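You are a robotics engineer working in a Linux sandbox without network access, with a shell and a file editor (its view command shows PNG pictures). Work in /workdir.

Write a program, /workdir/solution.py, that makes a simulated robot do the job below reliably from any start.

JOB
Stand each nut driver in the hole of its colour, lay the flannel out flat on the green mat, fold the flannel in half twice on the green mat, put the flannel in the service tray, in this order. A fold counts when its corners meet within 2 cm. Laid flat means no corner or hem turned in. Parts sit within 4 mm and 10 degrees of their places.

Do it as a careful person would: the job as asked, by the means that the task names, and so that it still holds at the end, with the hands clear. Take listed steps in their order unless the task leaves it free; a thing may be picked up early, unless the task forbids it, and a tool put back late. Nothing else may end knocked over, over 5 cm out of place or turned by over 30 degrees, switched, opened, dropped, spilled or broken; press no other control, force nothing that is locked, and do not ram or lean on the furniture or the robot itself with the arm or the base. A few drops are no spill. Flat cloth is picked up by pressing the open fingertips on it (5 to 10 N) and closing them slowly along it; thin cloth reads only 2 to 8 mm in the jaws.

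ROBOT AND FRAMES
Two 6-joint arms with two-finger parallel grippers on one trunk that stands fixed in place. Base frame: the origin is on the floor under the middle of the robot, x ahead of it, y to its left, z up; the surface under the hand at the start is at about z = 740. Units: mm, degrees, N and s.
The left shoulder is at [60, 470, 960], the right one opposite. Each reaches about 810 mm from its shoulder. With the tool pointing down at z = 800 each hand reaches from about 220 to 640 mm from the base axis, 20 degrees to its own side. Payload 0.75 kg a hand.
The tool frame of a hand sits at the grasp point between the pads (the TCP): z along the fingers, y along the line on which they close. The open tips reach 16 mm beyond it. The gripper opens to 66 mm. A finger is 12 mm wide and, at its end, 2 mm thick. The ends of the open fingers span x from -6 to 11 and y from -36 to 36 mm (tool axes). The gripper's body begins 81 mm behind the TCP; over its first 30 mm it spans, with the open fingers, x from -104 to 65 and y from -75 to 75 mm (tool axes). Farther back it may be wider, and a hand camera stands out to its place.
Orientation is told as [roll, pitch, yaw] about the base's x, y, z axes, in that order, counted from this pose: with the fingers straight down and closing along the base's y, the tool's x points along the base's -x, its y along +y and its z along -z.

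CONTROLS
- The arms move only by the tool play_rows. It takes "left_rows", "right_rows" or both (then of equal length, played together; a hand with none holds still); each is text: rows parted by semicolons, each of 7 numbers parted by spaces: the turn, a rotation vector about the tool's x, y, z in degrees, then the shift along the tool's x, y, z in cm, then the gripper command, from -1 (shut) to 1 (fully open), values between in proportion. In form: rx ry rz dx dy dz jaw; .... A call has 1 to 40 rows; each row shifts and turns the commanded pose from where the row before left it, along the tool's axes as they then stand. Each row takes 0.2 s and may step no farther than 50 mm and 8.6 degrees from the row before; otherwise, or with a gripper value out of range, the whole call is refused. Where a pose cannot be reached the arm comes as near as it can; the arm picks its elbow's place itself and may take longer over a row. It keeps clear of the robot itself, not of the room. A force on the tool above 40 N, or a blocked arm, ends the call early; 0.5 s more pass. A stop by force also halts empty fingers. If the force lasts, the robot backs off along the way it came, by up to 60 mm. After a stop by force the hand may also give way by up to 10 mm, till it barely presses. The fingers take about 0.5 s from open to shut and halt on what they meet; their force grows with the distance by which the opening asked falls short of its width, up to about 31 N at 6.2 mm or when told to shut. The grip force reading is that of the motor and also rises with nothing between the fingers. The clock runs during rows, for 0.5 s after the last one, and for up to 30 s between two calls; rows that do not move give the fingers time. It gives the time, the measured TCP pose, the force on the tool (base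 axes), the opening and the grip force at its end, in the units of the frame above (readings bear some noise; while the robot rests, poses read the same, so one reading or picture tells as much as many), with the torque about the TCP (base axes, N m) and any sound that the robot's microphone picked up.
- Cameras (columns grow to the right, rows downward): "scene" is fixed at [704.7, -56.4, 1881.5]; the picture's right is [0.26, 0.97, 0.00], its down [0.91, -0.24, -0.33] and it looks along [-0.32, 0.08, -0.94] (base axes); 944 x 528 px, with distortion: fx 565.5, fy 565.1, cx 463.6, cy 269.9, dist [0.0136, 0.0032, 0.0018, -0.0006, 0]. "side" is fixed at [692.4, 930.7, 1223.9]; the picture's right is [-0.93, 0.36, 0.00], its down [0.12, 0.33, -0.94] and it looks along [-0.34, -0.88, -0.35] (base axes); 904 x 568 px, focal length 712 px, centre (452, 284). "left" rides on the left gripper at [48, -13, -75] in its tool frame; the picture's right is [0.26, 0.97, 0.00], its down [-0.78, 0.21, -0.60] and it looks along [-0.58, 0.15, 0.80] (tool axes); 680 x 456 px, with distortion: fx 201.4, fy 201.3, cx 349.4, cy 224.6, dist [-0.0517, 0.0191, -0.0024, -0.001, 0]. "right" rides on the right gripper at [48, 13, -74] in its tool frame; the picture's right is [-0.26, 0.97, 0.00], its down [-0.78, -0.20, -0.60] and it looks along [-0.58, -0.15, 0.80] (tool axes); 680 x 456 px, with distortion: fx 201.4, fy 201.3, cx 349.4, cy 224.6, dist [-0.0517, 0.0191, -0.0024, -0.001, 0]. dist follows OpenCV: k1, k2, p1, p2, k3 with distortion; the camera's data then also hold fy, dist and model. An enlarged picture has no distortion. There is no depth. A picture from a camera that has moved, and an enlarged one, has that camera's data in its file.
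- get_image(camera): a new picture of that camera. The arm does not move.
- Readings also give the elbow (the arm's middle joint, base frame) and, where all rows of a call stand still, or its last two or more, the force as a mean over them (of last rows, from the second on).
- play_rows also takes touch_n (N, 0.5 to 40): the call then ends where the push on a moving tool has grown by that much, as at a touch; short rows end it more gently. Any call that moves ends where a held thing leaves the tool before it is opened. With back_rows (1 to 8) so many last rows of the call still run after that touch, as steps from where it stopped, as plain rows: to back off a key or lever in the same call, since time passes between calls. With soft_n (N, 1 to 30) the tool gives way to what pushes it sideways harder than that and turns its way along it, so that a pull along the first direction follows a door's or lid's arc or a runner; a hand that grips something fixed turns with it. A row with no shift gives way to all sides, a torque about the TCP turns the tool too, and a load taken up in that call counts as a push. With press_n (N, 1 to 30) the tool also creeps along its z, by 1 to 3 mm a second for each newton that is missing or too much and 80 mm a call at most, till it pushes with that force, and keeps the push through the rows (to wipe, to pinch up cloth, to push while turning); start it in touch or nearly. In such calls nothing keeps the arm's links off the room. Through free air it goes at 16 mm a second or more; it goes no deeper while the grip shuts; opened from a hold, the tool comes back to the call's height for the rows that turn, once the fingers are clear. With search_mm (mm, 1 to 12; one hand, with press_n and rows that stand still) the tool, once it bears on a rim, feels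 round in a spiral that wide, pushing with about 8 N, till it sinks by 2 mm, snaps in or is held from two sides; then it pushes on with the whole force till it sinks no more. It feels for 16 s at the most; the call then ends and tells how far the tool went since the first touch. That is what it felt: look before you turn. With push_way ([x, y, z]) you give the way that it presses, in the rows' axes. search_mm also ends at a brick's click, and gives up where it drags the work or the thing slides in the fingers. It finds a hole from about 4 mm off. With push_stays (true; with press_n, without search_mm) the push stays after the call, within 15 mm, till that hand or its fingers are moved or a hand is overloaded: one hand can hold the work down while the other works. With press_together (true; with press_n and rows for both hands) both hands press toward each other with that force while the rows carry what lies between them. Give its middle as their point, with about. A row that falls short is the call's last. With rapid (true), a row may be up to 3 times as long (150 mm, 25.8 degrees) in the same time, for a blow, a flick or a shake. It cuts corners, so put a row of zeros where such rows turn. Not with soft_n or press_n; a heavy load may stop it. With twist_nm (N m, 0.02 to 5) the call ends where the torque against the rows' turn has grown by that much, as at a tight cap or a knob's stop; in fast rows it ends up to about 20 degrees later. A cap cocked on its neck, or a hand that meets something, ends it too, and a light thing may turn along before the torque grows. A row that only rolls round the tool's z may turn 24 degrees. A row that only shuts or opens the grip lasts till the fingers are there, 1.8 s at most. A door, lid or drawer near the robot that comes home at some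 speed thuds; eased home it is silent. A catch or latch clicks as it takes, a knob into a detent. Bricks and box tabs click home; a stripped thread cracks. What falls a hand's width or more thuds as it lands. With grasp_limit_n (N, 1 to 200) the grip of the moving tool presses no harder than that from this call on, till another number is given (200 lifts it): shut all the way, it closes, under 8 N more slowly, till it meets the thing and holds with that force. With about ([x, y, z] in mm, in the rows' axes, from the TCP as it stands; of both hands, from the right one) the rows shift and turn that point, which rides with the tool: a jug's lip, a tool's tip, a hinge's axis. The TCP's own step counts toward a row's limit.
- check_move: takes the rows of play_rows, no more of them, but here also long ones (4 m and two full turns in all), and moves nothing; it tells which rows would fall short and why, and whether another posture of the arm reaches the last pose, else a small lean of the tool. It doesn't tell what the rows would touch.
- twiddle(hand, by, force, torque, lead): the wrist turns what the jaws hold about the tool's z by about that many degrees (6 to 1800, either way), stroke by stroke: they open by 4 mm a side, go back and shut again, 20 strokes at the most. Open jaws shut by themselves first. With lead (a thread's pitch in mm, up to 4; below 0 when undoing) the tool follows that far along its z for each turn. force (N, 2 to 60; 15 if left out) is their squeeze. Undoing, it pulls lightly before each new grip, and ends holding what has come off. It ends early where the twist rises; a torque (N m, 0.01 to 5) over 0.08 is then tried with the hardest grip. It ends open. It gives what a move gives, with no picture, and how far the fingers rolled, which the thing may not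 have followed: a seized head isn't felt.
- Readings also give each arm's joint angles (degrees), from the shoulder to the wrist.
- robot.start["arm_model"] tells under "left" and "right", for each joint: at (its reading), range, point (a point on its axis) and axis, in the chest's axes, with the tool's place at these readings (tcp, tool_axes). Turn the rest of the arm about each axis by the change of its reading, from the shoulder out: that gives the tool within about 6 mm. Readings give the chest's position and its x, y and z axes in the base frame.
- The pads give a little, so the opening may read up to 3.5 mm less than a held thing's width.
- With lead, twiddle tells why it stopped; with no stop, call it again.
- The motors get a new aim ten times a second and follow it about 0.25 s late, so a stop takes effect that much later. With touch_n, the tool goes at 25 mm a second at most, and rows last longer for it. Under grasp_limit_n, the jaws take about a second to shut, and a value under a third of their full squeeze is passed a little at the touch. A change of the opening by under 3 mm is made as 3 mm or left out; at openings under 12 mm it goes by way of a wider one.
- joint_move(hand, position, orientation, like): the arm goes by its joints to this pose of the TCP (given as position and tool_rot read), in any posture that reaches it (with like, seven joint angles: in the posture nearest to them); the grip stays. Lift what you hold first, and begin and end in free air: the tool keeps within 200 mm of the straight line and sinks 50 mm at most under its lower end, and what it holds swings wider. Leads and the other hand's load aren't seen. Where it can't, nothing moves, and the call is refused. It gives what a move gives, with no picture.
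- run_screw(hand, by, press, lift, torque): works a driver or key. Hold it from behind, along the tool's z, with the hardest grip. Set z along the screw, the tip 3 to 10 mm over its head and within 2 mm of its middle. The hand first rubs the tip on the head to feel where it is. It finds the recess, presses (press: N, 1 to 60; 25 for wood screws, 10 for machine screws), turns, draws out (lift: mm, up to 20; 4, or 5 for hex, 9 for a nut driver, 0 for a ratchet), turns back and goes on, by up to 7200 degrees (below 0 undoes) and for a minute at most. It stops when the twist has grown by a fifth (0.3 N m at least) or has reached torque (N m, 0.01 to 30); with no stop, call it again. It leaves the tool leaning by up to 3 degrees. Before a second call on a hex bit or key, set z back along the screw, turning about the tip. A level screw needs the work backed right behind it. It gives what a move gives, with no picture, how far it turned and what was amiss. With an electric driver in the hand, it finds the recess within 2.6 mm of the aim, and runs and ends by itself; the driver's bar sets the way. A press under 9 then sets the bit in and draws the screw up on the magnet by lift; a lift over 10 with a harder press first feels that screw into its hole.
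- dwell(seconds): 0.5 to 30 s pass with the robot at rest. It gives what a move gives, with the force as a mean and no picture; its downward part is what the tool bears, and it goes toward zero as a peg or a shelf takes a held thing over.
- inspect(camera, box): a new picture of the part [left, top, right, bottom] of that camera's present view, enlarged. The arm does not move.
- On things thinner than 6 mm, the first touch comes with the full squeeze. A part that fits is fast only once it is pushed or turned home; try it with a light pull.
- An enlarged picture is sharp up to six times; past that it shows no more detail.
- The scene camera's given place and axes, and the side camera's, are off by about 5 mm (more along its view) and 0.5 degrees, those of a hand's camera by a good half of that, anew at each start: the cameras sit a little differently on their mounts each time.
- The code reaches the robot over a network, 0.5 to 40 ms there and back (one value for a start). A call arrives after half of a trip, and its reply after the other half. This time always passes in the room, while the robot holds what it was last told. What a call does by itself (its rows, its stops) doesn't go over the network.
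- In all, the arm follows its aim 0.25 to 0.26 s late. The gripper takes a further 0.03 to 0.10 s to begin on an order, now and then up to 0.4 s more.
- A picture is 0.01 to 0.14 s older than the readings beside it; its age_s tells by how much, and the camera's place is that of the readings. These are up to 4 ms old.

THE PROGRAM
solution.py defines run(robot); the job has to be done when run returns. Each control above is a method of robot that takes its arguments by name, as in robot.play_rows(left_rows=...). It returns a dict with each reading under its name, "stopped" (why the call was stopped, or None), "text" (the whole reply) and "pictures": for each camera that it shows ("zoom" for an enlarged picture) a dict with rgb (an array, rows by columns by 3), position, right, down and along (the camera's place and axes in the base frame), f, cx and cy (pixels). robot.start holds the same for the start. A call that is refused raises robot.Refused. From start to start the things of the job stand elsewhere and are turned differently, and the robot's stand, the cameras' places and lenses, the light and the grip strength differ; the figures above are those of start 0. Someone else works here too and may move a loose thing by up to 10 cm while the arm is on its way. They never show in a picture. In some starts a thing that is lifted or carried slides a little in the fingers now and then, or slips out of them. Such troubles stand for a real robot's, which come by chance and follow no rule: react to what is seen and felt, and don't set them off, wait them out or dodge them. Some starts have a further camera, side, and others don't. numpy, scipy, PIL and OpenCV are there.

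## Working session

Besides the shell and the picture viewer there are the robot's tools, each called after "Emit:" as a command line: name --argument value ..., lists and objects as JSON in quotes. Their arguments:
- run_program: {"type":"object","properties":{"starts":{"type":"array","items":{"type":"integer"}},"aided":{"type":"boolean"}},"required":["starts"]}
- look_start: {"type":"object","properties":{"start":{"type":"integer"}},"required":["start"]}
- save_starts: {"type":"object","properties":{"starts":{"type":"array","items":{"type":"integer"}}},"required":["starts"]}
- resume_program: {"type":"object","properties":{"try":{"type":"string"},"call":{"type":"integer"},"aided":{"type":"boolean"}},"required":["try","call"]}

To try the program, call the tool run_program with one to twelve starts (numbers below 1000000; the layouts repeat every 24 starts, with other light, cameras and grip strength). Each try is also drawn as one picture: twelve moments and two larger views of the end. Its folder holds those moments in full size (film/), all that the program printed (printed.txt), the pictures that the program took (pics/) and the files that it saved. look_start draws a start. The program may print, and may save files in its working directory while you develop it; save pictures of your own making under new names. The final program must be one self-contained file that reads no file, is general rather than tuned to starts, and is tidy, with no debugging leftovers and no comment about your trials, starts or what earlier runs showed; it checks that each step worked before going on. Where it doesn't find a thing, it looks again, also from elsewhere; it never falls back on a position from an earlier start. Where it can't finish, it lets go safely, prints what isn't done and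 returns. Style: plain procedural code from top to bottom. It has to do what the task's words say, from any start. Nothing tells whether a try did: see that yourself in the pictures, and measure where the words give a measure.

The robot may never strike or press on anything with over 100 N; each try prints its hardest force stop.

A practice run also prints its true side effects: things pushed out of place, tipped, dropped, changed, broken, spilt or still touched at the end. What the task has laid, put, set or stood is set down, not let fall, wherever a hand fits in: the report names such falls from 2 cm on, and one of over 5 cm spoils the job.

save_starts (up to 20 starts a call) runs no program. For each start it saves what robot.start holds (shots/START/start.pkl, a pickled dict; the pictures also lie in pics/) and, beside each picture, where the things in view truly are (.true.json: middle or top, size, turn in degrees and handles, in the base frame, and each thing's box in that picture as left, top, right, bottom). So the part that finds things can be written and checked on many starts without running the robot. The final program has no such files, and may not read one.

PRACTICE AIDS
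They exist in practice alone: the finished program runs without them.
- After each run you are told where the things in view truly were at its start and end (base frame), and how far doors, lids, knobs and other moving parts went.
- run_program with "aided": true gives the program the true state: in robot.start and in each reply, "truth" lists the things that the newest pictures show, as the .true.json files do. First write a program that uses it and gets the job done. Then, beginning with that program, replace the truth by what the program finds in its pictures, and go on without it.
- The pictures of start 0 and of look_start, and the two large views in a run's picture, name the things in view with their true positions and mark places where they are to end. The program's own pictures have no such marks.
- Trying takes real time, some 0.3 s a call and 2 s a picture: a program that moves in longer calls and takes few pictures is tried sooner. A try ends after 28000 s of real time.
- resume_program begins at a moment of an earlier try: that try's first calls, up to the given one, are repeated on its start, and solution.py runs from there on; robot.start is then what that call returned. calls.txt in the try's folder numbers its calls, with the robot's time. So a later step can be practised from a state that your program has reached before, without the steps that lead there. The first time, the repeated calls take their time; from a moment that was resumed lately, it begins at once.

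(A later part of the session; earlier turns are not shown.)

```bash
cd /workdir; cat src/j_cloth_moves.py src/l_folding.py src/m_stowing.py
```

```text
# ---------------------------------------------------------------- handling the flannel

PINCH_OPENING, SWEEP_OPENING, HANDS_APART = 38.0, 44.0, 235.0


class Mishap(Trouble):
    """The flannel was missed or lost, and has to be looked at afresh."""


def reaching(hand, place, twist):
    """The posture at a place with the fingers leaning outward no more than is needed, or None."""
    for lean in range(0, 100, 2):
        axes = tool_axes(bearing(hand, place), lean) @ about_z(-twist)
        for q in postures(hand, place, axes, TIP, 1):
            if q[2] > 36 and abs(q[3]) < 90:
                return q
    return None


def reach_at(hand, height):
    """How far from its shoulder a hand can carry the flannel at a height above the mat."""
    for radius in range(min(810, int(700 + height)), 500, -5):
        if reaching(hand, at_height(SHOULDER[hand][:2] + [radius, 0], TABLE_Z + height), 0) is not None:
            break
    return radius - 5.0


def yaw_of(hand):
    """Where the hand would face if its lean away from the shoulder were taken out."""
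    place, axes = aimed_at(hand)
    side = at_height(across(direction(bearing(hand, place))), 0)
    return bearing(hand, place) + np.degrees(np.arctan2(side @ -axes[:, 0], side @ axes[:, 1]))


def holds_cloth(hand):
    return 0.7 < width(hand) < 25


def carry(paths):
    """Follow paths with the flannel. The fingers hardly feel it, so only the next look tells whether it was lost."""
    for _ in range(4):
        stopped = follow(paths)
        if not stopped or all(np.abs(path[-1] - S.reading[hand]).max() < 4 for hand, path in paths.items()):
            return
        if "left the tool" not in stopped:
            break
        done = np.argmin(sum(length(np.array(path) - S.reading[hand]) for hand, path in paths.items()))
        paths = {hand: path[done + 1:] or path[-1:] for hand, path in paths.items()}
        for hand in paths:
            anchor(hand)
    raise Mishap(stopped)


def glide(stations, yaws=None, step=26.0):
    """Carry the flannel through stations, each with a place for every hand, leaning as the reach needs."""
    routes = {hand: np.array([aimed_at(hand)[0]] + [station[hand] for station in stations]) for hand in stations[0]}
    run = np.r_[0, np.cumsum(np.max([length(np.diff(places, axis=0)) for places in routes.values()], 0) + 1e-6)]
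    first = {hand: yaw_of(hand) for hand in routes}
    spin = {hand: wrap(yaws[hand] - first[hand]) if yaws else 0.0 for hand in routes}
    count = int(max(run[-1] / step, *(abs(angle) / 7 for angle in spin.values()))) + 1
    paths = {}
    for hand, places in routes.items():
        q, paths[hand] = S.goal[hand], []
        for share in np.arange(1, count + 1) / count:
            place = np.array([np.interp(share * run[-1], run, places[:, i]) for i in range(3)])
            twist = np.clip(first[hand] + share * spin[hand] - bearing(hand, place), -150, 150)
            ideal, axes = reaching(hand, place, twist), tool_pose(hand, q)[1]
            turn = np.zeros(3) if ideal is None else turn_of(axes.T @ tool_pose(hand, ideal)[1])
            q = solve_near(hand, place, axes @ turned(turn * min(1.0, 14.0 / (length(turn) + 1e-9))), q)
            paths[hand].append(q)
    carry(paths)


def above_mat(place, height):
    return at_height(place, TABLE_Z + height)


def abreast(left, span, height, way=None):
    """A station with the left hand over a place and the right hand a span from it, by default along the mat."""
    way = S.mat[2] - 90 if way is None else way
    return {"left": above_mat(left, height), "right": above_mat(left[:2] + span * direction(way), height)}


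def span_of(where=now_at):
    return length(where("left")[0] - where("right")[0])


def hang_up(left, height, yaws):
    """Raise the flannel that both hands hold, till it hangs between them along the mat."""
    start, gap = aimed_at("left")[0], aimed_at("right")[0] - aimed_at("left")[0]
    span, way = max(length(gap) - 20, HANDS_APART), heading(gap)
    glide([abreast(start[:2] + share ** 2 * (left - start[:2]), span, 60 + np.sqrt(share) * (height - 60),
                   way + share * wrap(S.mat[2] - 90 - way)) for share in (0.1, 0.3, 0.5, 0.75, 1)], yaws)


def stretch():
    """Part the hands till the flannel holds them back; returns the span at which it is just straight."""
    left = aimed_at("left")[0]
    slack = np.clip(span_of(aimed_at) - span_of(), -4, 4)
    while span_of(aimed_at) - span_of() < slack + 8:
        if span_of() > LONG_SIDE + 45:
            raise Mishap("the flannel does not hang between the hands")
        glide([abreast(left, span_of(aimed_at) + 13, left[2] - TABLE_Z)])
    log("SPAN", span_of()); snap()  # DEV
    return span_of()


def tipped(axes, toward, angle):
    """These axes, turned so that the fingertips point more toward a heading."""
    return turned(angle * at_height(direction(toward - 90), 0)) @ axes


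def low_pose(hand, spots, yaw, toward=0.0, tilt=0.0, ground=TABLE_Z):
    """The least lean with which the fingertips can touch the ground at these spots, or None."""
    outward = 1 if abs(wrap(yaw - bearing(hand, spots[0]))) <= 90 else -1
    for lean in range(0, 50, 4):
        axes = tipped(tool_axes(yaw, outward * lean), toward, tilt)
        options = [[q for q in postures(hand, at_height(spot, ground - 6), axes, TIP, 1)
                    if q[2] > 34 and abs(q[3]) < 100 and headroom(hand, q, ground=TABLE_Z - 20) > 0] for spot in spots]
        if all(options):
            return SimpleNamespace(hand=hand, spot=spots[0], yaw=yaw, lean=lean, axes=axes, posture=options[0][0])
    return None


def facing(hand, place, line_heading):
    """Of the two ways along a line, the one that leads away from the shoulder."""
    return bearing(hand, place) + wrap(line_heading - bearing(hand, place), 180)


def plan_pinch(hand, cloth, target, shun=()):
    """Where and how both fingers can press on the cloth nearest to a target; None if out of reach."""
    grid = target + np.stack(np.mgrid[-60:61:2, -60:61:2], -1).reshape(-1, 2)
    grid = grid[within(S.mat, (-MAT_HALF, MAT_HALF), grid, -3)]
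    feet = np.array([[x, y] for x in (-5, 5) for y in (-PINCH_OPENING / 2 - 1.5, PINCH_OPENING / 2 + 1.5)])
    plans = []
    for turn in np.arange(-90, 90, 7.5) if len(grid) else []:
        yaw = bearing(hand, target) + turn
        cramped = value_at(cloth, cloth.depth, grid[:, None] + from_frame(np.array([0, 0, yaw]), feet)).min(1) < 4
        plan = not cramped.all() and low_pose(hand, [grid[np.argmin(length(grid - target) + 1000 * cramped)]], yaw)
        if plan and arms_apart(hand, plan.posture) > 38:
            plan.cost = length(plan.spot - target) + 0.25 * plan.lean + 0.04 * abs(turn)
            plan.cost += sum(max(0.0, 20 - 0.5 * abs(wrap(yaw - failed, 180))) for failed in shun)
            plans.append(plan)
    return min(plans, key=lambda plan: plan.cost, default=None)


def plan_sweep(hand, edge, inward, tilt, opening=SWEEP_OPENING):
    """How one finger, on the mat before an edge, can sweep all layers up against the other; None if out of reach."""
    spots = [edge + inset * direction(inward) for inset in (opening / 2 - 6, opening - 6)]
    plan = low_pose(hand, spots, facing(hand, edge, inward + 90), inward, tilt)
    if plan:
        plan.end, plan.tilt, plan.opening = spots[1], tilt, opening
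    return plan


def hover(plan, cloth, opening, top):
    """Bring the open fingers over their spot; returns whether the flannel still lies as it was seen."""
    travel(plan.hand, line(plan.hand, plan.posture, above_mat(plan.spot, top + 20))[-1], opening, TABLE_Z + top + 80)
    settle([plan.hand], 2.5)
    return lies_as_before(cloth)


def close_on_cloth(plan, path, openings):
    """Shut the fingers while they press on the mat, and lift them a little."""
    hand = plan.hand
    follow({hand: [S.goal[hand]] * 2 + path + path[-1:]}, np.r_[openings[0], openings, 0],
           press_n=7.0, push_way=list(plan.axes.T @ -UP))
    log("grip", hand, plan.spot, "yaw %.0f lean %.0f" % (plan.yaw, plan.lean), "at", now_at(hand)[0], "w", width(hand), "g", S.last[hand + "_grasp_force"])  # DEV
    move(hand, aimed_at(hand)[0] + 25 * UP, step=8)
    anchor(hand)
    log("HELD", "sweep" if hasattr(plan, "end") else "pinch", holds_cloth(hand), width(hand))  # DEV


def pinch(plan, cloth, top):
    """Pinch up a ridge of the top layer; returns whether that worked."""
    if not hover(plan, cloth, PINCH_OPENING, top):
        return False
    move(plan.hand, above_mat(plan.spot, 2), plan.axes, step=7)
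    close_on_cloth(plan, [S.goal[plan.hand]] * 5, np.linspace(PINCH_OPENING, 0, 6))
    return holds_cloth(plan.hand)


def sweep(plan, cloth):
    """Take an edge, with all its layers, between the fingers; returns whether it lay where it was seen."""
    if not hover(plan, cloth, plan.opening, 25.0):
        return False
    move(plan.hand, above_mat(plan.spot, plan.opening / 2 * np.sin(np.radians(plan.tilt)) + 1), plan.axes, step=7)
    path = line(plan.hand, S.goal[plan.hand], above_mat(plan.end, 1), count=8)
    close_on_cloth(plan, path, np.linspace(plan.opening, 0, 9))
    return True


def draw_off(shifts, step):
    follow({hand: line(hand, S.goal[hand], aimed_at(hand)[0] + shift, step=step) for hand, shift in shifts.items()})


def slide(cloth, spots, shift, turn=0.0):
    """Press both fingertips on the flannel at the first spot in reach, slide it along the mat, and then turn it."""
    spots = np.array(spots)[value_at(cloth, cloth.depth, spots) > 42]
    plans = (low_pose(hand, [spot, spot + shift], bearing(hand, spot + shift) - turn / 2) for spot in spots for hand in HANDS[::-1])
    plan = next(filter(None, plans), None)
    log("slide", shift, turn, plan and (plan.hand, plan.spot, plan.lean))  # DEV
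    if plan and hover(plan, cloth, FULLY_OPEN, 25.0):
        hand, end = plan.hand, above_mat(plan.spot + shift + 6 * unit(shift), 4)
        move(hand, above_mat(plan.spot, 4), step=7)
        path = [S.goal[hand]] * 3 + line(hand, S.goal[hand], end, step=8)
        for angle in np.linspace(0, turn, int(abs(turn) / 6) + 1)[1:]:
            path.append(solve_near(hand, end, about_z(angle) @ plan.axes, path[-1]))
        follow({hand: path}, press_n=3.0, push_way=list(plan.axes.T @ -UP))
        draw_off({hand: 60 * UP}, 12)


def let_go(hands):
    """Open the fingers where they are and draw them up out of the cloth."""
    set_opening(hands, 30.0)
    draw_off({hand: 60 * UP for hand in hands}, 15)


def lay_edge(ends, way, ground=TABLE_Z):
    """Put the held edge down at these places, tipping it over toward a heading, and let it spring flat."""
    poses = {}
    for hand, end in ends.items():
        yaw = yaw_of(hand) + wrap(way + 90 - yaw_of(hand), 180)
        options = (low_pose(hand, [end[:2], end[:2] - [8, 0]], yaw, way + 180, tilt, ground + 12) for tilt in range(20, -41, -5))
        pose = next(filter(None, options), None)
        poses[hand] = (at_height(end, ground + 12), pose.axes if pose else None)
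        log("lay edge", hand, end, pose and pose.lean, pose and pose.axes[:, 2] * 10)  # DEV
    count = max(len(line(hand, S.goal[hand], *poses[hand], step=11)) for hand in ends)
    carry({hand: line(hand, S.goal[hand], *poses[hand], count=count) for hand in ends})
    snap()  # DEV
    follow({hand: line(hand, S.goal[hand], poses[hand][0] + 12 * UP, count=4) for hand in ends}, [16, 32, 48, 64])
    draw_off({hand: 60 * UP for hand in ends}, 15)


def put_down():
    """After a mishap, lower whatever may still hang in the fingers on to the mat and let it go."""
    hands = [hand for hand in HANDS if S.opening[hand] == 0]
    spots = from_frame(S.mat, np.linspace([-40, 0], [-150, 190], 20))
    for _ in range(2):
        try:
            for hand in hands:
                anchor(hand)
            if hands and max(aimed_at(hand)[0][2] for hand in hands) > TABLE_Z + 70:
                spot = spots[np.argmax(distance_from(hands[0], spots) < 730)]
                if len(hands) == 2:
                    spot = from_frame(S.mat, np.maximum(to_frame(S.mat, spot), [-200, HANDS_APART / 2]))
                stations = (abreast(spot, HANDS_APART * (len(hands) - 1), height) for height in (300, 60))
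                glide([{hand: station[hand] for hand in hands} for station in stations])
            break
        except Mishap:
            continue
    let_go(hands or HANDS)
# ---------------------------------------------------------------- folding the flannel

def far_corners():
    """The two corners, left and right, of the far edge that still lies on the mat."""
    cloth = cloth_on_table()
    describe(cloth)  # DEV
    true = [corner.place for corner in cloth.corners if corner.likeness > 0.5] if cloth else []
    pairs = [(a, b) for a in true for b in true if a[1] > b[1] and abs(length(a - b) - LONG_SIDE) < 20
             and min(a[0], b[0]) > cloth.outline[:, 0].max() - 60]
    if not pairs:
        raise Mishap("the far edge of the flannel is not to be seen")
    return np.array(max(pairs, key=lambda pair: pair[0][0] + pair[1][0]))


def fold_lengthwise(cloth):
    """Lift the near edge, draw the flannel within reach, and carry that edge over to the far one."""
    back = np.clip(farthest_left(20, home_corner()[1] - 17) - 190, -245, -220)
    back = max(back, 205 - S.mat[0])
    span = lift_edge(cloth, back, SHORT_SIDE / 2 - 8)[0]
    for short, height in ((90, 100), (40, 52)):
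        corners = far_corners()
        way = heading(corners[1] - corners[0])
        left = corners.mean(0) - span / 2 * direction(way) - FLAP * direction(way + 90)
        log("far corners", corners.ravel(), "left", left)  # DEV
        glide([abreast(left - short * direction(way + 90), span, height, way)], step=14)
        snap()  # DEV
    lay_edge(abreast(left, span, 0, way), way + 90, TABLE_Z + 2)


def lead_end(hand, spot, way, height, tilt, opening=0.0):
    """Lead a held edge to a spot, the hand tipped forward along its way as far as the reach allows."""
    yaw = yaw_of(hand) + wrap(way + 90 - yaw_of(hand), 180)
    for less in range(tilt, -50, -2):
        axes = tipped(tool_axes(yaw), way + 180, less)
        if any(q[2] > 28 for q in postures(hand, above_mat(spot, height), axes, TIP, 0.5)):
            break
    path = line(hand, S.goal[hand], above_mat(spot, height), axes, step=14, count=4 if opening else None)
    stopped = follow({hand: path}, np.linspace(0, opening, len(path) + 1)[1:])
    log("roll", spot, height, tilt, axes[:, 2] * 10)  # DEV
    if stopped:
        raise Mishap(stopped)


def leave_end(hand, end, way, height):
    """Bring a held edge to just above its end, and open the fingers forward so that it falls that way."""
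    lead_end(hand, end - (FLAP + 4) * direction(way), way, height, 20)
    snap()  # DEV
    lead_end(hand, end + 4 * direction(way), way, height + 8, 10, 64.0)
    draw_off({hand: 60 * UP}, 15)


def take_side(hand, cloth, place, inward, tilt, opening=SWEEP_OPENING):
    """Take all layers of the folded flannel by one side; returns whether that worked."""
    plan = plan_sweep(hand, place, inward, tilt, opening)
    if plan and sweep(plan, cloth):
        if holds_cloth(hand):
            return True
        let_go([hand])
    return False


def strip_ends(strip):
    """The points on the right and left end of the once folded flannel that lie midway between its edges."""
    near_left, near_right, far_right, far_left = four_corners(strip)
    return (far + getattr(S, "inset", 55.0) * unit(near - far) for near, far in ((near_right, far_right), (near_left, far_left)))


# The second fold's course: how far along the strip, how high and how far tipped forward.
ROLL_OVER = ((72, 58, 48), (115, 42, 40), (165, 36, 20))


def fold_crosswise():
    """With the right hand, roll both layers of the strip's right end over to its left end, so low that no corner droops."""
    for _ in range(4):
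        strip = look_at_cloth()
        log("STRIP", sides_of(four_corners(strip))); save_state("fold1")  # DEV
        start, end = strip_ends(strip)
        way = heading(end - start)
        if take_side("right", strip, start, way, 10.0):
            break
    else:
        raise Mishap("the right hand could not take the end of the strip")
    ahead = direction(way)
    back = next((back for back in range(0, 200, 5) if distance_from("right", end - (back + FLAP) * ahead) < 575), 200)
    log("back", back)  # DEV
    start, end = start + (FLAP - back) * ahead, end - back * ahead
    if back:
        lead_end("right", start, way, 24, 10)
    lead_end("right", start + 30 * ahead, way, 42, 28)
    strip = cloth_on_table()
    describe(strip)  # DEV
    seen = strip and list(strip_ends(strip))[1]
    log("end seen", seen - end)  # DEV
    if strip is None or length(seen - end) > 35:
        raise Mishap("the strip has not followed the hand")
    for along, height, tilt in ROLL_OVER:
        lead_end("right", start + along * ahead, way, height, tilt)
        snap()  # DEV
    lead_end("right", seen - (FLAP + 60) * ahead, way, 35, 20)
    leave_end("right", seen, way, 30)


# ---------------------------------------------------------------- putting the flannel in the tray
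# Drawn along by its last fold, the flannel has no loose corner in front that could catch.

def last_fold(packet):
    """The middle of the side that lies opposite the striped hems, and the heading from those hems to it."""
    corners = four_corners(packet)
    middles = (corners + np.roll(corners, -1, 0)) / 2
    striped = []
    for side, middle in enumerate(middles):
        inward = unit(middles[side - 2] - middle)
        band = middle + np.arange(-60, 61, 4)[:, None, None] * across(inward) + np.arange(12, 45, 2)[:, None] * inward
        striped.append(value_at(packet, packet.stripes, band).max(1).mean())
    side = np.argmax(striped)
    log("striped", np.array(striped) * 10)  # DEV
    return middles[side - 2], heading(middles[side - 2] - middles[side])


def turn_round(packet, turn):
    """Slide the folded flannel to a spot near the tray and turn it there under the right hand's fingertips."""
    spots = from_frame(S.mat, [[-66, y] for y in range(105, -100, -5)])
    shift = spots[np.argmax(distance_from("right", spots) < 570)] - packet.middle
    slide(packet, [packet.middle], shift, turn if distance_from("right", packet.middle) < 580 else 0.0)


def draw_into_tray(packet, fold, way):
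    """Take the flannel by its fold, and draw it low over the tray's wall on to the floor."""
    lane = np.mean(TRAY_INSIDE, 0)[0] - 4
    hand = "left" if distance_from("left", fold) < 700 else "right"
    if take_side(hand, packet, fold, way + 180, 14.0, 52.0):
        way, first = S.tray[2] + 90, to_frame(S.tray, fold)[1]
        lead_end(hand, fold + 10 * direction(way), way, 50, 20)
        for y in (min(first + 90, 20), 30):
            lead_end(hand, from_frame(S.tray, [lane, y]), way, 54, 20)
            snap()  # DEV
        leave_end(hand, from_frame(S.tray, [lane, 82]), way, 32)


def stow_flannel():
    for _ in range(8):
        packet = look_at_cloth(middle=from_frame(S.mat, [0, 200]))
        log("PACKET", sides_of(four_corners(packet))); save_state("packet%d" % S.count); snap()  # DEV
        if within(S.tray, TRAY_INSIDE, packet.outline, 3).all():
            return
        fold, way = last_fold(packet)
        turn = wrap(S.tray[2] + 90 - way)
        if abs(turn) > 25:
            turn_round(packet, 1.03 * turn)
        else:
            draw_into_tray(packet, fold, way)
    raise Trouble("the folded flannel could not be brought into the tray")
```

```bash
cd /workdir; cat src/h_cloth_sight.py src/i_hanging_sight.py
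```

```text
# ---------------------------------------------------------------- seeing the flannel

LONG_SIDE, SHORT_SIDE, HEM, CLOTH_CELL = 392.0, 335.0, 17.0, 1.5


def cloth_in(camera, centre, half, z):
    """The flannel in a top view: its mask, its outline and where its red stripes are, or None."""
    view, places, valid = top_view(camera, centre, half, z, CLOTH_CELL)
    warmth = (view[..., 0] - view[..., 2]) / (view.sum(-1) + 20)
    on_mat = within(S.mat, (-MAT_HALF, MAT_HALF), places, -4)
    in_tray = within(S.tray, TRAY_OUTSIDE, places, 12)
    yellow = (view[..., 1] - view[..., 2]) / (view.sum(-1) + 20)
    sure = valid & (warmth > 0.18) & (yellow > 0.15)
    if sure.sum() < 500:
        return None
    usual, usual_yellow = np.median(warmth[sure]), np.median(yellow[sure])
    stripes = (warmth > 0.9 * usual) & (tint(view)[..., 0] > np.median(tint(view)[sure, 0]) + 0.28)
    mask = np.where(on_mat, warmth > 0.45 * usual, (yellow > 0.68 * usual_yellow) & (warmth > 0.7 * usual)
                    | stripes & ~in_tray) & valid
    mask = cv2.morphologyEx(mask.astype(np.uint8), cv2.MORPH_OPEN, np.ones((3, 3), np.uint8))
    mask = cv2.morphologyEx(mask, cv2.MORPH_CLOSE, cv2.getStructuringElement(cv2.MORPH_ELLIPSE, (7, 7)))
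    contour = max(cv2.findContours(mask, cv2.RETR_EXTERNAL, cv2.CHAIN_APPROX_NONE)[0], key=cv2.contourArea, default=None)
    if contour is None or cv2.contourArea(contour) * CLOTH_CELL ** 2 < 6000:
        return None
    mask = cv2.drawContours(np.zeros_like(mask), [contour], 0, 1, -1)
    outline = ndimage.gaussian_filter1d(places[contour[:, 0, 1], contour[:, 0, 0]], 1.0, 0, mode="wrap")
    ground = (mask == 0) & ((view[..., 1] > 1.12 * view[..., 0]) | (warmth > 0.06) & ~on_mat)
    cloth = SimpleNamespace(view=view, ground=ground, centre=centre, origin=places[0, 0], mask=mask.astype(np.float32), outline=evenly(outline, 2.0),
                            depth=cv2.distanceTransform(mask, cv2.DIST_L2, 5) * CLOTH_CELL - CLOTH_CELL / 2,
                            stripes=(stripes & (mask > 0)).astype(np.float32),
                            share=mask.sum() * CLOTH_CELL ** 2 / (LONG_SIDE * SHORT_SIDE), middle=places[mask > 0].mean(0))
    cloth.corners = sharp_corners(cloth)
    return cloth


def value_at(cloth, layer, places):
    places = np.asarray(places, float)
    cells = ((places[..., :2] - cloth.origin) / CLOTH_CELL)[..., ::-1]
    return sample(layer, cells.reshape(-1, 1, 2)).reshape(places.shape[:-1])


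def evenly(outline, step):
    """A closed outline with its points evenly spaced, going anticlockwise."""
    closed = np.vstack([outline, outline[:1]])
    if np.sum(closed[:-1, 0] * closed[1:, 1] - closed[1:, 0] * closed[:-1, 1]) < 0:
        closed = closed[::-1]
    run = np.r_[0, np.cumsum(length(np.diff(closed, axis=0)))]
    return np.stack([np.interp(np.arange(0, run[-1], step), run, closed[:, i]) for i in (0, 1)], -1)


def sharp_corners(cloth):
    """The points of the outline that jut out, each matched with the looks of a true corner."""
    outline = cloth.outline
    ahead, behind = (unit(np.roll(outline, shift, 0) - outline) for shift in (-12, 12))
    angles = np.degrees(np.arctan2(ahead[:, 0] * behind[:, 1] - ahead[:, 1] * behind[:, 0], np.sum(ahead * behind, 1))) % 360
    peaks = np.flatnonzero((angles == ndimage.minimum_filter1d(angles, 17, mode="wrap")) & (angles < 145))
    return [match_corner(cloth, outline[i], heading(ahead[i]) + angles[i] / 2, angles[i]) for i in peaks]


def match_corner(cloth, place, inward, angle):
    """Fit two square edges, with a stripe beside the short one; `long` is the long one's heading."""
    steps = np.arange(4.0, 35.0, 5.0)
    row = lambda offset: np.stack([np.full(len(steps), offset), steps], -1)
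    inside, outside = (np.vstack([row(offset), row(offset)[:, ::-1]]) for offset in (3.0, -3.0))
    places = place + np.stack(np.mgrid[-6:7:1.5, -6:7:1.5], -1).reshape(-1, 1, 2)
    best = SimpleNamespace(place=place, inward=inward, angle=angle, long=inward, likeness=0.0)
    for turn in np.arange(-20, 21, 4):
        for side in (-1, 1):
            axes = np.array([direction(inward + turn + 45 * side), direction(inward + turn - 45 * side)])
            seen = lambda layer, points: value_at(cloth, layer, places + points @ axes).mean(1)
            stripe = np.max([seen(cloth.stripes, row(offset)) for offset in HEM + np.array([-3, 0, 3])], 0)
            likeness = (seen(cloth.mask, inside) * (1 - seen(cloth.mask, outside))) ** 2 * (0.3 + 0.7 * stripe)
            if likeness.max() > max(best.likeness, 0.2):
                fitted = places[likeness > likeness.max() - 0.02, 0].mean(0)
                best = SimpleNamespace(place=fitted, inward=inward + turn, angle=angle, long=inward + turn + 45 * side,
                                       likeness=likeness.max())
    return best


def near_grips(cloth):
    """For each hand, the outermost spot where the side that faces the robot runs straight across the stripes."""
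    slopes = np.gradient(ndimage.gaussian_filter(cloth.stripes, 1.5))
    along = S.mat[2] - 90 + wrap(np.angle(np.sum((slopes[0] + 1j * slopes[1]) ** 2), True) / 2 - S.mat[2] + 90, 180)
    chords = np.roll(cloth.outline, -7, 0) - cloth.outline
    before, after = np.roll(unit(chords), 7, 0), unit(chords)
    local = to_frame(np.array([0, 0, along]), cloth.outline)
    allowed = np.full(len(local), 24.0)
    for corner in cloth.corners:
        if corner.likeness > 0.6 and abs(wrap(corner.long - along, 180)) < 40:
            allowed[length(cloth.outline - corner.place) < 24] = 42.0
    straight = np.minimum(before @ direction(along), after @ direction(along)) > np.cos(np.radians(allowed))
    if abs(wrap(along - S.mat[2] + 90)) > 40 or straight.sum() < 80:
        return {}
    spots = np.flatnonzero(straight & (np.abs(local[:, 1] - np.median(local[straight, 1])) < 20 + allowed))
    grips = {}
    for hand, sign in zip(HANDS, (-1, 1)):
        i = spots[np.argmax(sign * local[spots, 0])]
        inner = cloth.outline[(i - 18 * sign) % len(local)]
        beyond = np.max(sign * (local[local[:, 1] < local[i, 1] + 70, 0] - local[i, 0]))
        grips[hand] = SimpleNamespace(place=cloth.outline[i], index=i, beyond=beyond,
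                                      inward=wrap(heading(sign * (cloth.outline[i] - inner)) + 90))
    return grips


def side_is_straight(cloth, grips):
    """Whether the flannel lies broad, and its outline runs fairly straight from one grip to the other."""
    left, right = grips["left"], grips["right"]
    arc = np.roll(cloth.outline, -left.index, 0)[:(right.index - left.index) % len(cloth.outline) + 1]
    chord = right.place - left.place
    return cloth.share > 0.42 and length(chord) > 255 and np.abs((arc - left.place) @ across(unit(chord))).max() < 28


def sides_of(corners):
    return length(np.roll(corners, -1, 0) - corners)


def four_corners(cloth):
    """The outermost points of an oblong outline, anticlockwise from the one nearest the mat's near left."""
    sides = np.roll(cloth.outline, -10, 0) - cloth.outline
    turn = np.angle(np.sum(np.exp(4j * (np.arctan2(sides[:, 1], sides[:, 0]) - np.radians(S.mat[2])))), True) / 4
    corners = np.array([cloth.outline[np.argmax(cloth.outline @ direction(S.mat[2] + turn + way))]
                        for way in (135, 225, 315, 45)])
    for i, corner in enumerate(corners):
        seen = min(cloth.corners, key=lambda each: length(each.place - corner), default=None)
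        if seen and seen.likeness > 0.6 and length(seen.place - corner) < 6:
            corners[i] = seen.place
    return corners


def lies_flat(cloth):
    """Whether the flannel lies on the mat with a long edge toward the robot, and no corner or hem turned in."""
    corners = four_corners(cloth)
    lack = np.tile([LONG_SIDE, SHORT_SIDE], 2) - sides_of(corners)
    dent = max(cv2.pointPolygonTest(corners.astype(np.float32), tuple(point), True) for point in cloth.outline)
    likeness = [max((each.likeness for each in cloth.corners if length(each.place - corner) < 6), default=0) for corner in corners]
    log("flat?", lack, "dent %.1f" % dent, np.array(likeness) * 10, "share %.3f" % cloth.share, "off %.0f" % (np.abs(to_frame(S.mat, corners)) - MAT_HALF).max())  # DEV
    return min(likeness) > 0.55 and lack.max() < 14 and dent < 14 and cloth.share > 0.97 and \
        within(S.mat, (-MAT_HALF, MAT_HALF), corners, 8).all()


def cloth_on_table(middle=None):
    """The flannel as seen from above, in a field round the mat or round another middle."""
    middle = S.mat[:2] if middle is None else middle
    return cloth_in(take_close_up("scene", mat_corners(90) + at_height(middle - S.mat[:2], 0)), middle, MAT_HALF + 130, TABLE_Z + 3)


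def look_at_cloth(hands=HANDS, middle=None):
    """Move these hands out of the way and look at the flannel from above."""
    park(hands, mat_corners(10) if middle is None else np.vstack([mat_corners(10), tray_corners()]))
    cloth = cloth_on_table(middle)
    describe(cloth)  # DEV
    if cloth is None:
        raise Trouble("the flannel is not to be seen")
    return cloth


def lies_as_before(cloth):
    """Whether no part of the flannel has come on to ground that was bare."""
    now = cloth_on_table(cloth.centre)
    bare = ndimage.binary_erosion(cloth.ground, iterations=5)
    if now is not None and np.sum(now.mask[bare]) * CLOTH_CELL ** 2 >= 900: log("MOVED", np.sum(now.mask[bare]) * CLOTH_CELL ** 2)  # DEV
    return now is not None and np.sum(now.mask[bare]) * CLOTH_CELL ** 2 < 900




# ---------------------------------------------------------------- seeing the hanging flannel

def upright_view(camera, top, facing):
    """The picture laid on an upright plane under a place: colours and places, indexed by depth and width."""
    depths, widths = np.arange(210.0, 470.0), np.arange(-130.0, 130.0)
    places = top - depths[:, None, None] * UP + widths[:, None] * at_height(direction(facing - 90), 0)
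    return cv2.GaussianBlur(sample(camera["rgb"].astype(np.float32), project(camera, places)), (0, 0), 1.5, sigmaY=0.8), places


def level_stripes(view):
    """Each red stripe that runs across a view between yellow cloth, as its row in every column or nan."""
    red, green, blue = np.moveaxis(view, -1, 0)
    hue = (green - blue) / np.maximum(red - blue, 0.3 * red + 3)
    beside = np.minimum(np.roll(hue, 9, 0), np.roll(hue, -9, 0))
    ridge = (beside - hue) * (beside > 0.5) * (red > blue + 8)
    labels, count = ndimage.label(ridge > 0.16)
    stripes = []
    for label in range(1, count + 1):
        weights = (ridge - 0.15) * (labels == label)
        thickness = (weights > 0).sum(0)
        rows = np.arange(len(view)) @ weights / (weights.sum(0) + 1e-9)
        rows[(thickness < 3) | (thickness > 14)] = np.nan
        if np.isfinite(rows).sum() >= 22:
            stripes.append(rows)
    return stripes


def hem_contrast(view, rows):
    """How sharply the picture changes a hem's width below a stripe, in each column."""
    below = np.nan_to_num(rows)[:, None] + np.arange(8, 42)
    levels = np.log(sample(view, np.stack([np.broadcast_to(np.arange(len(rows))[:, None], below.shape), below], -1)) + 8)
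    return np.abs(levels[:, 5:] - levels[:, :-5]).max((1, 2))


def crossing(origins, rays):
    """The points nearest to pairs of sight lines."""
    gap, cosine = origins[1] - origins[0], np.sum(rays[0] * rays[1], -1)
    return origins[0] + rays[0] * ((rays[0] @ gap - cosine * (rays[1] @ gap)) / (1 - cosine ** 2))[:, None]


def hem_spots(cameras, top, facing):
    """Spots on the stripe of a hem that hangs level before two cameras, one above the other."""
    views, places = zip(*(upright_view(camera, top, facing) for camera in cameras))
    eyes, others, spots = [camera["position"] for camera in cameras], level_stripes(views[1]), []
    for rows in level_stripes(views[0]):
        curves = []
        for other in others:
            shared = np.flatnonzero(np.isfinite(rows + other))
            overlap = len(shared) / np.sum(np.isfinite(rows) | np.isfinite(other))
            if len(shared) >= 22 and overlap > 0.4:
                rays = [unit(places[0][0, shared] - found[shared, None] * UP - eye) for found, eye in zip((rows, other), eyes)]
                curve = ndimage.gaussian_filter1d(crossing(eyes, rays), 2.0, 0, mode="nearest")
                if np.median(length((curve - top)[:, :2])) < 125:
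                    curves.append((overlap, shared, curve))
        if curves:
            _, shared, curve = max(curves, key=lambda match: match[0])
            contrast = hem_contrast(views[0], rows)[shared]
            for i in range(10, len(curve) - 10, 3):
                around = slice(max(0, i - 16), i + 17)
                way = unit(curve[around][-3:].mean(0) - curve[around][:3].mean(0))
                spots.append(SimpleNamespace(place=curve[i], depth=length(curve[i] - top), contrast=np.median(contrast[around]),
                                             slope=abs(np.degrees(np.arcsin(way @ unit(curve[i] - top)))),
                                             slant=wrap(heading(way) - facing + 90), margin=min(i, len(curve) - i)))
    return spots
```

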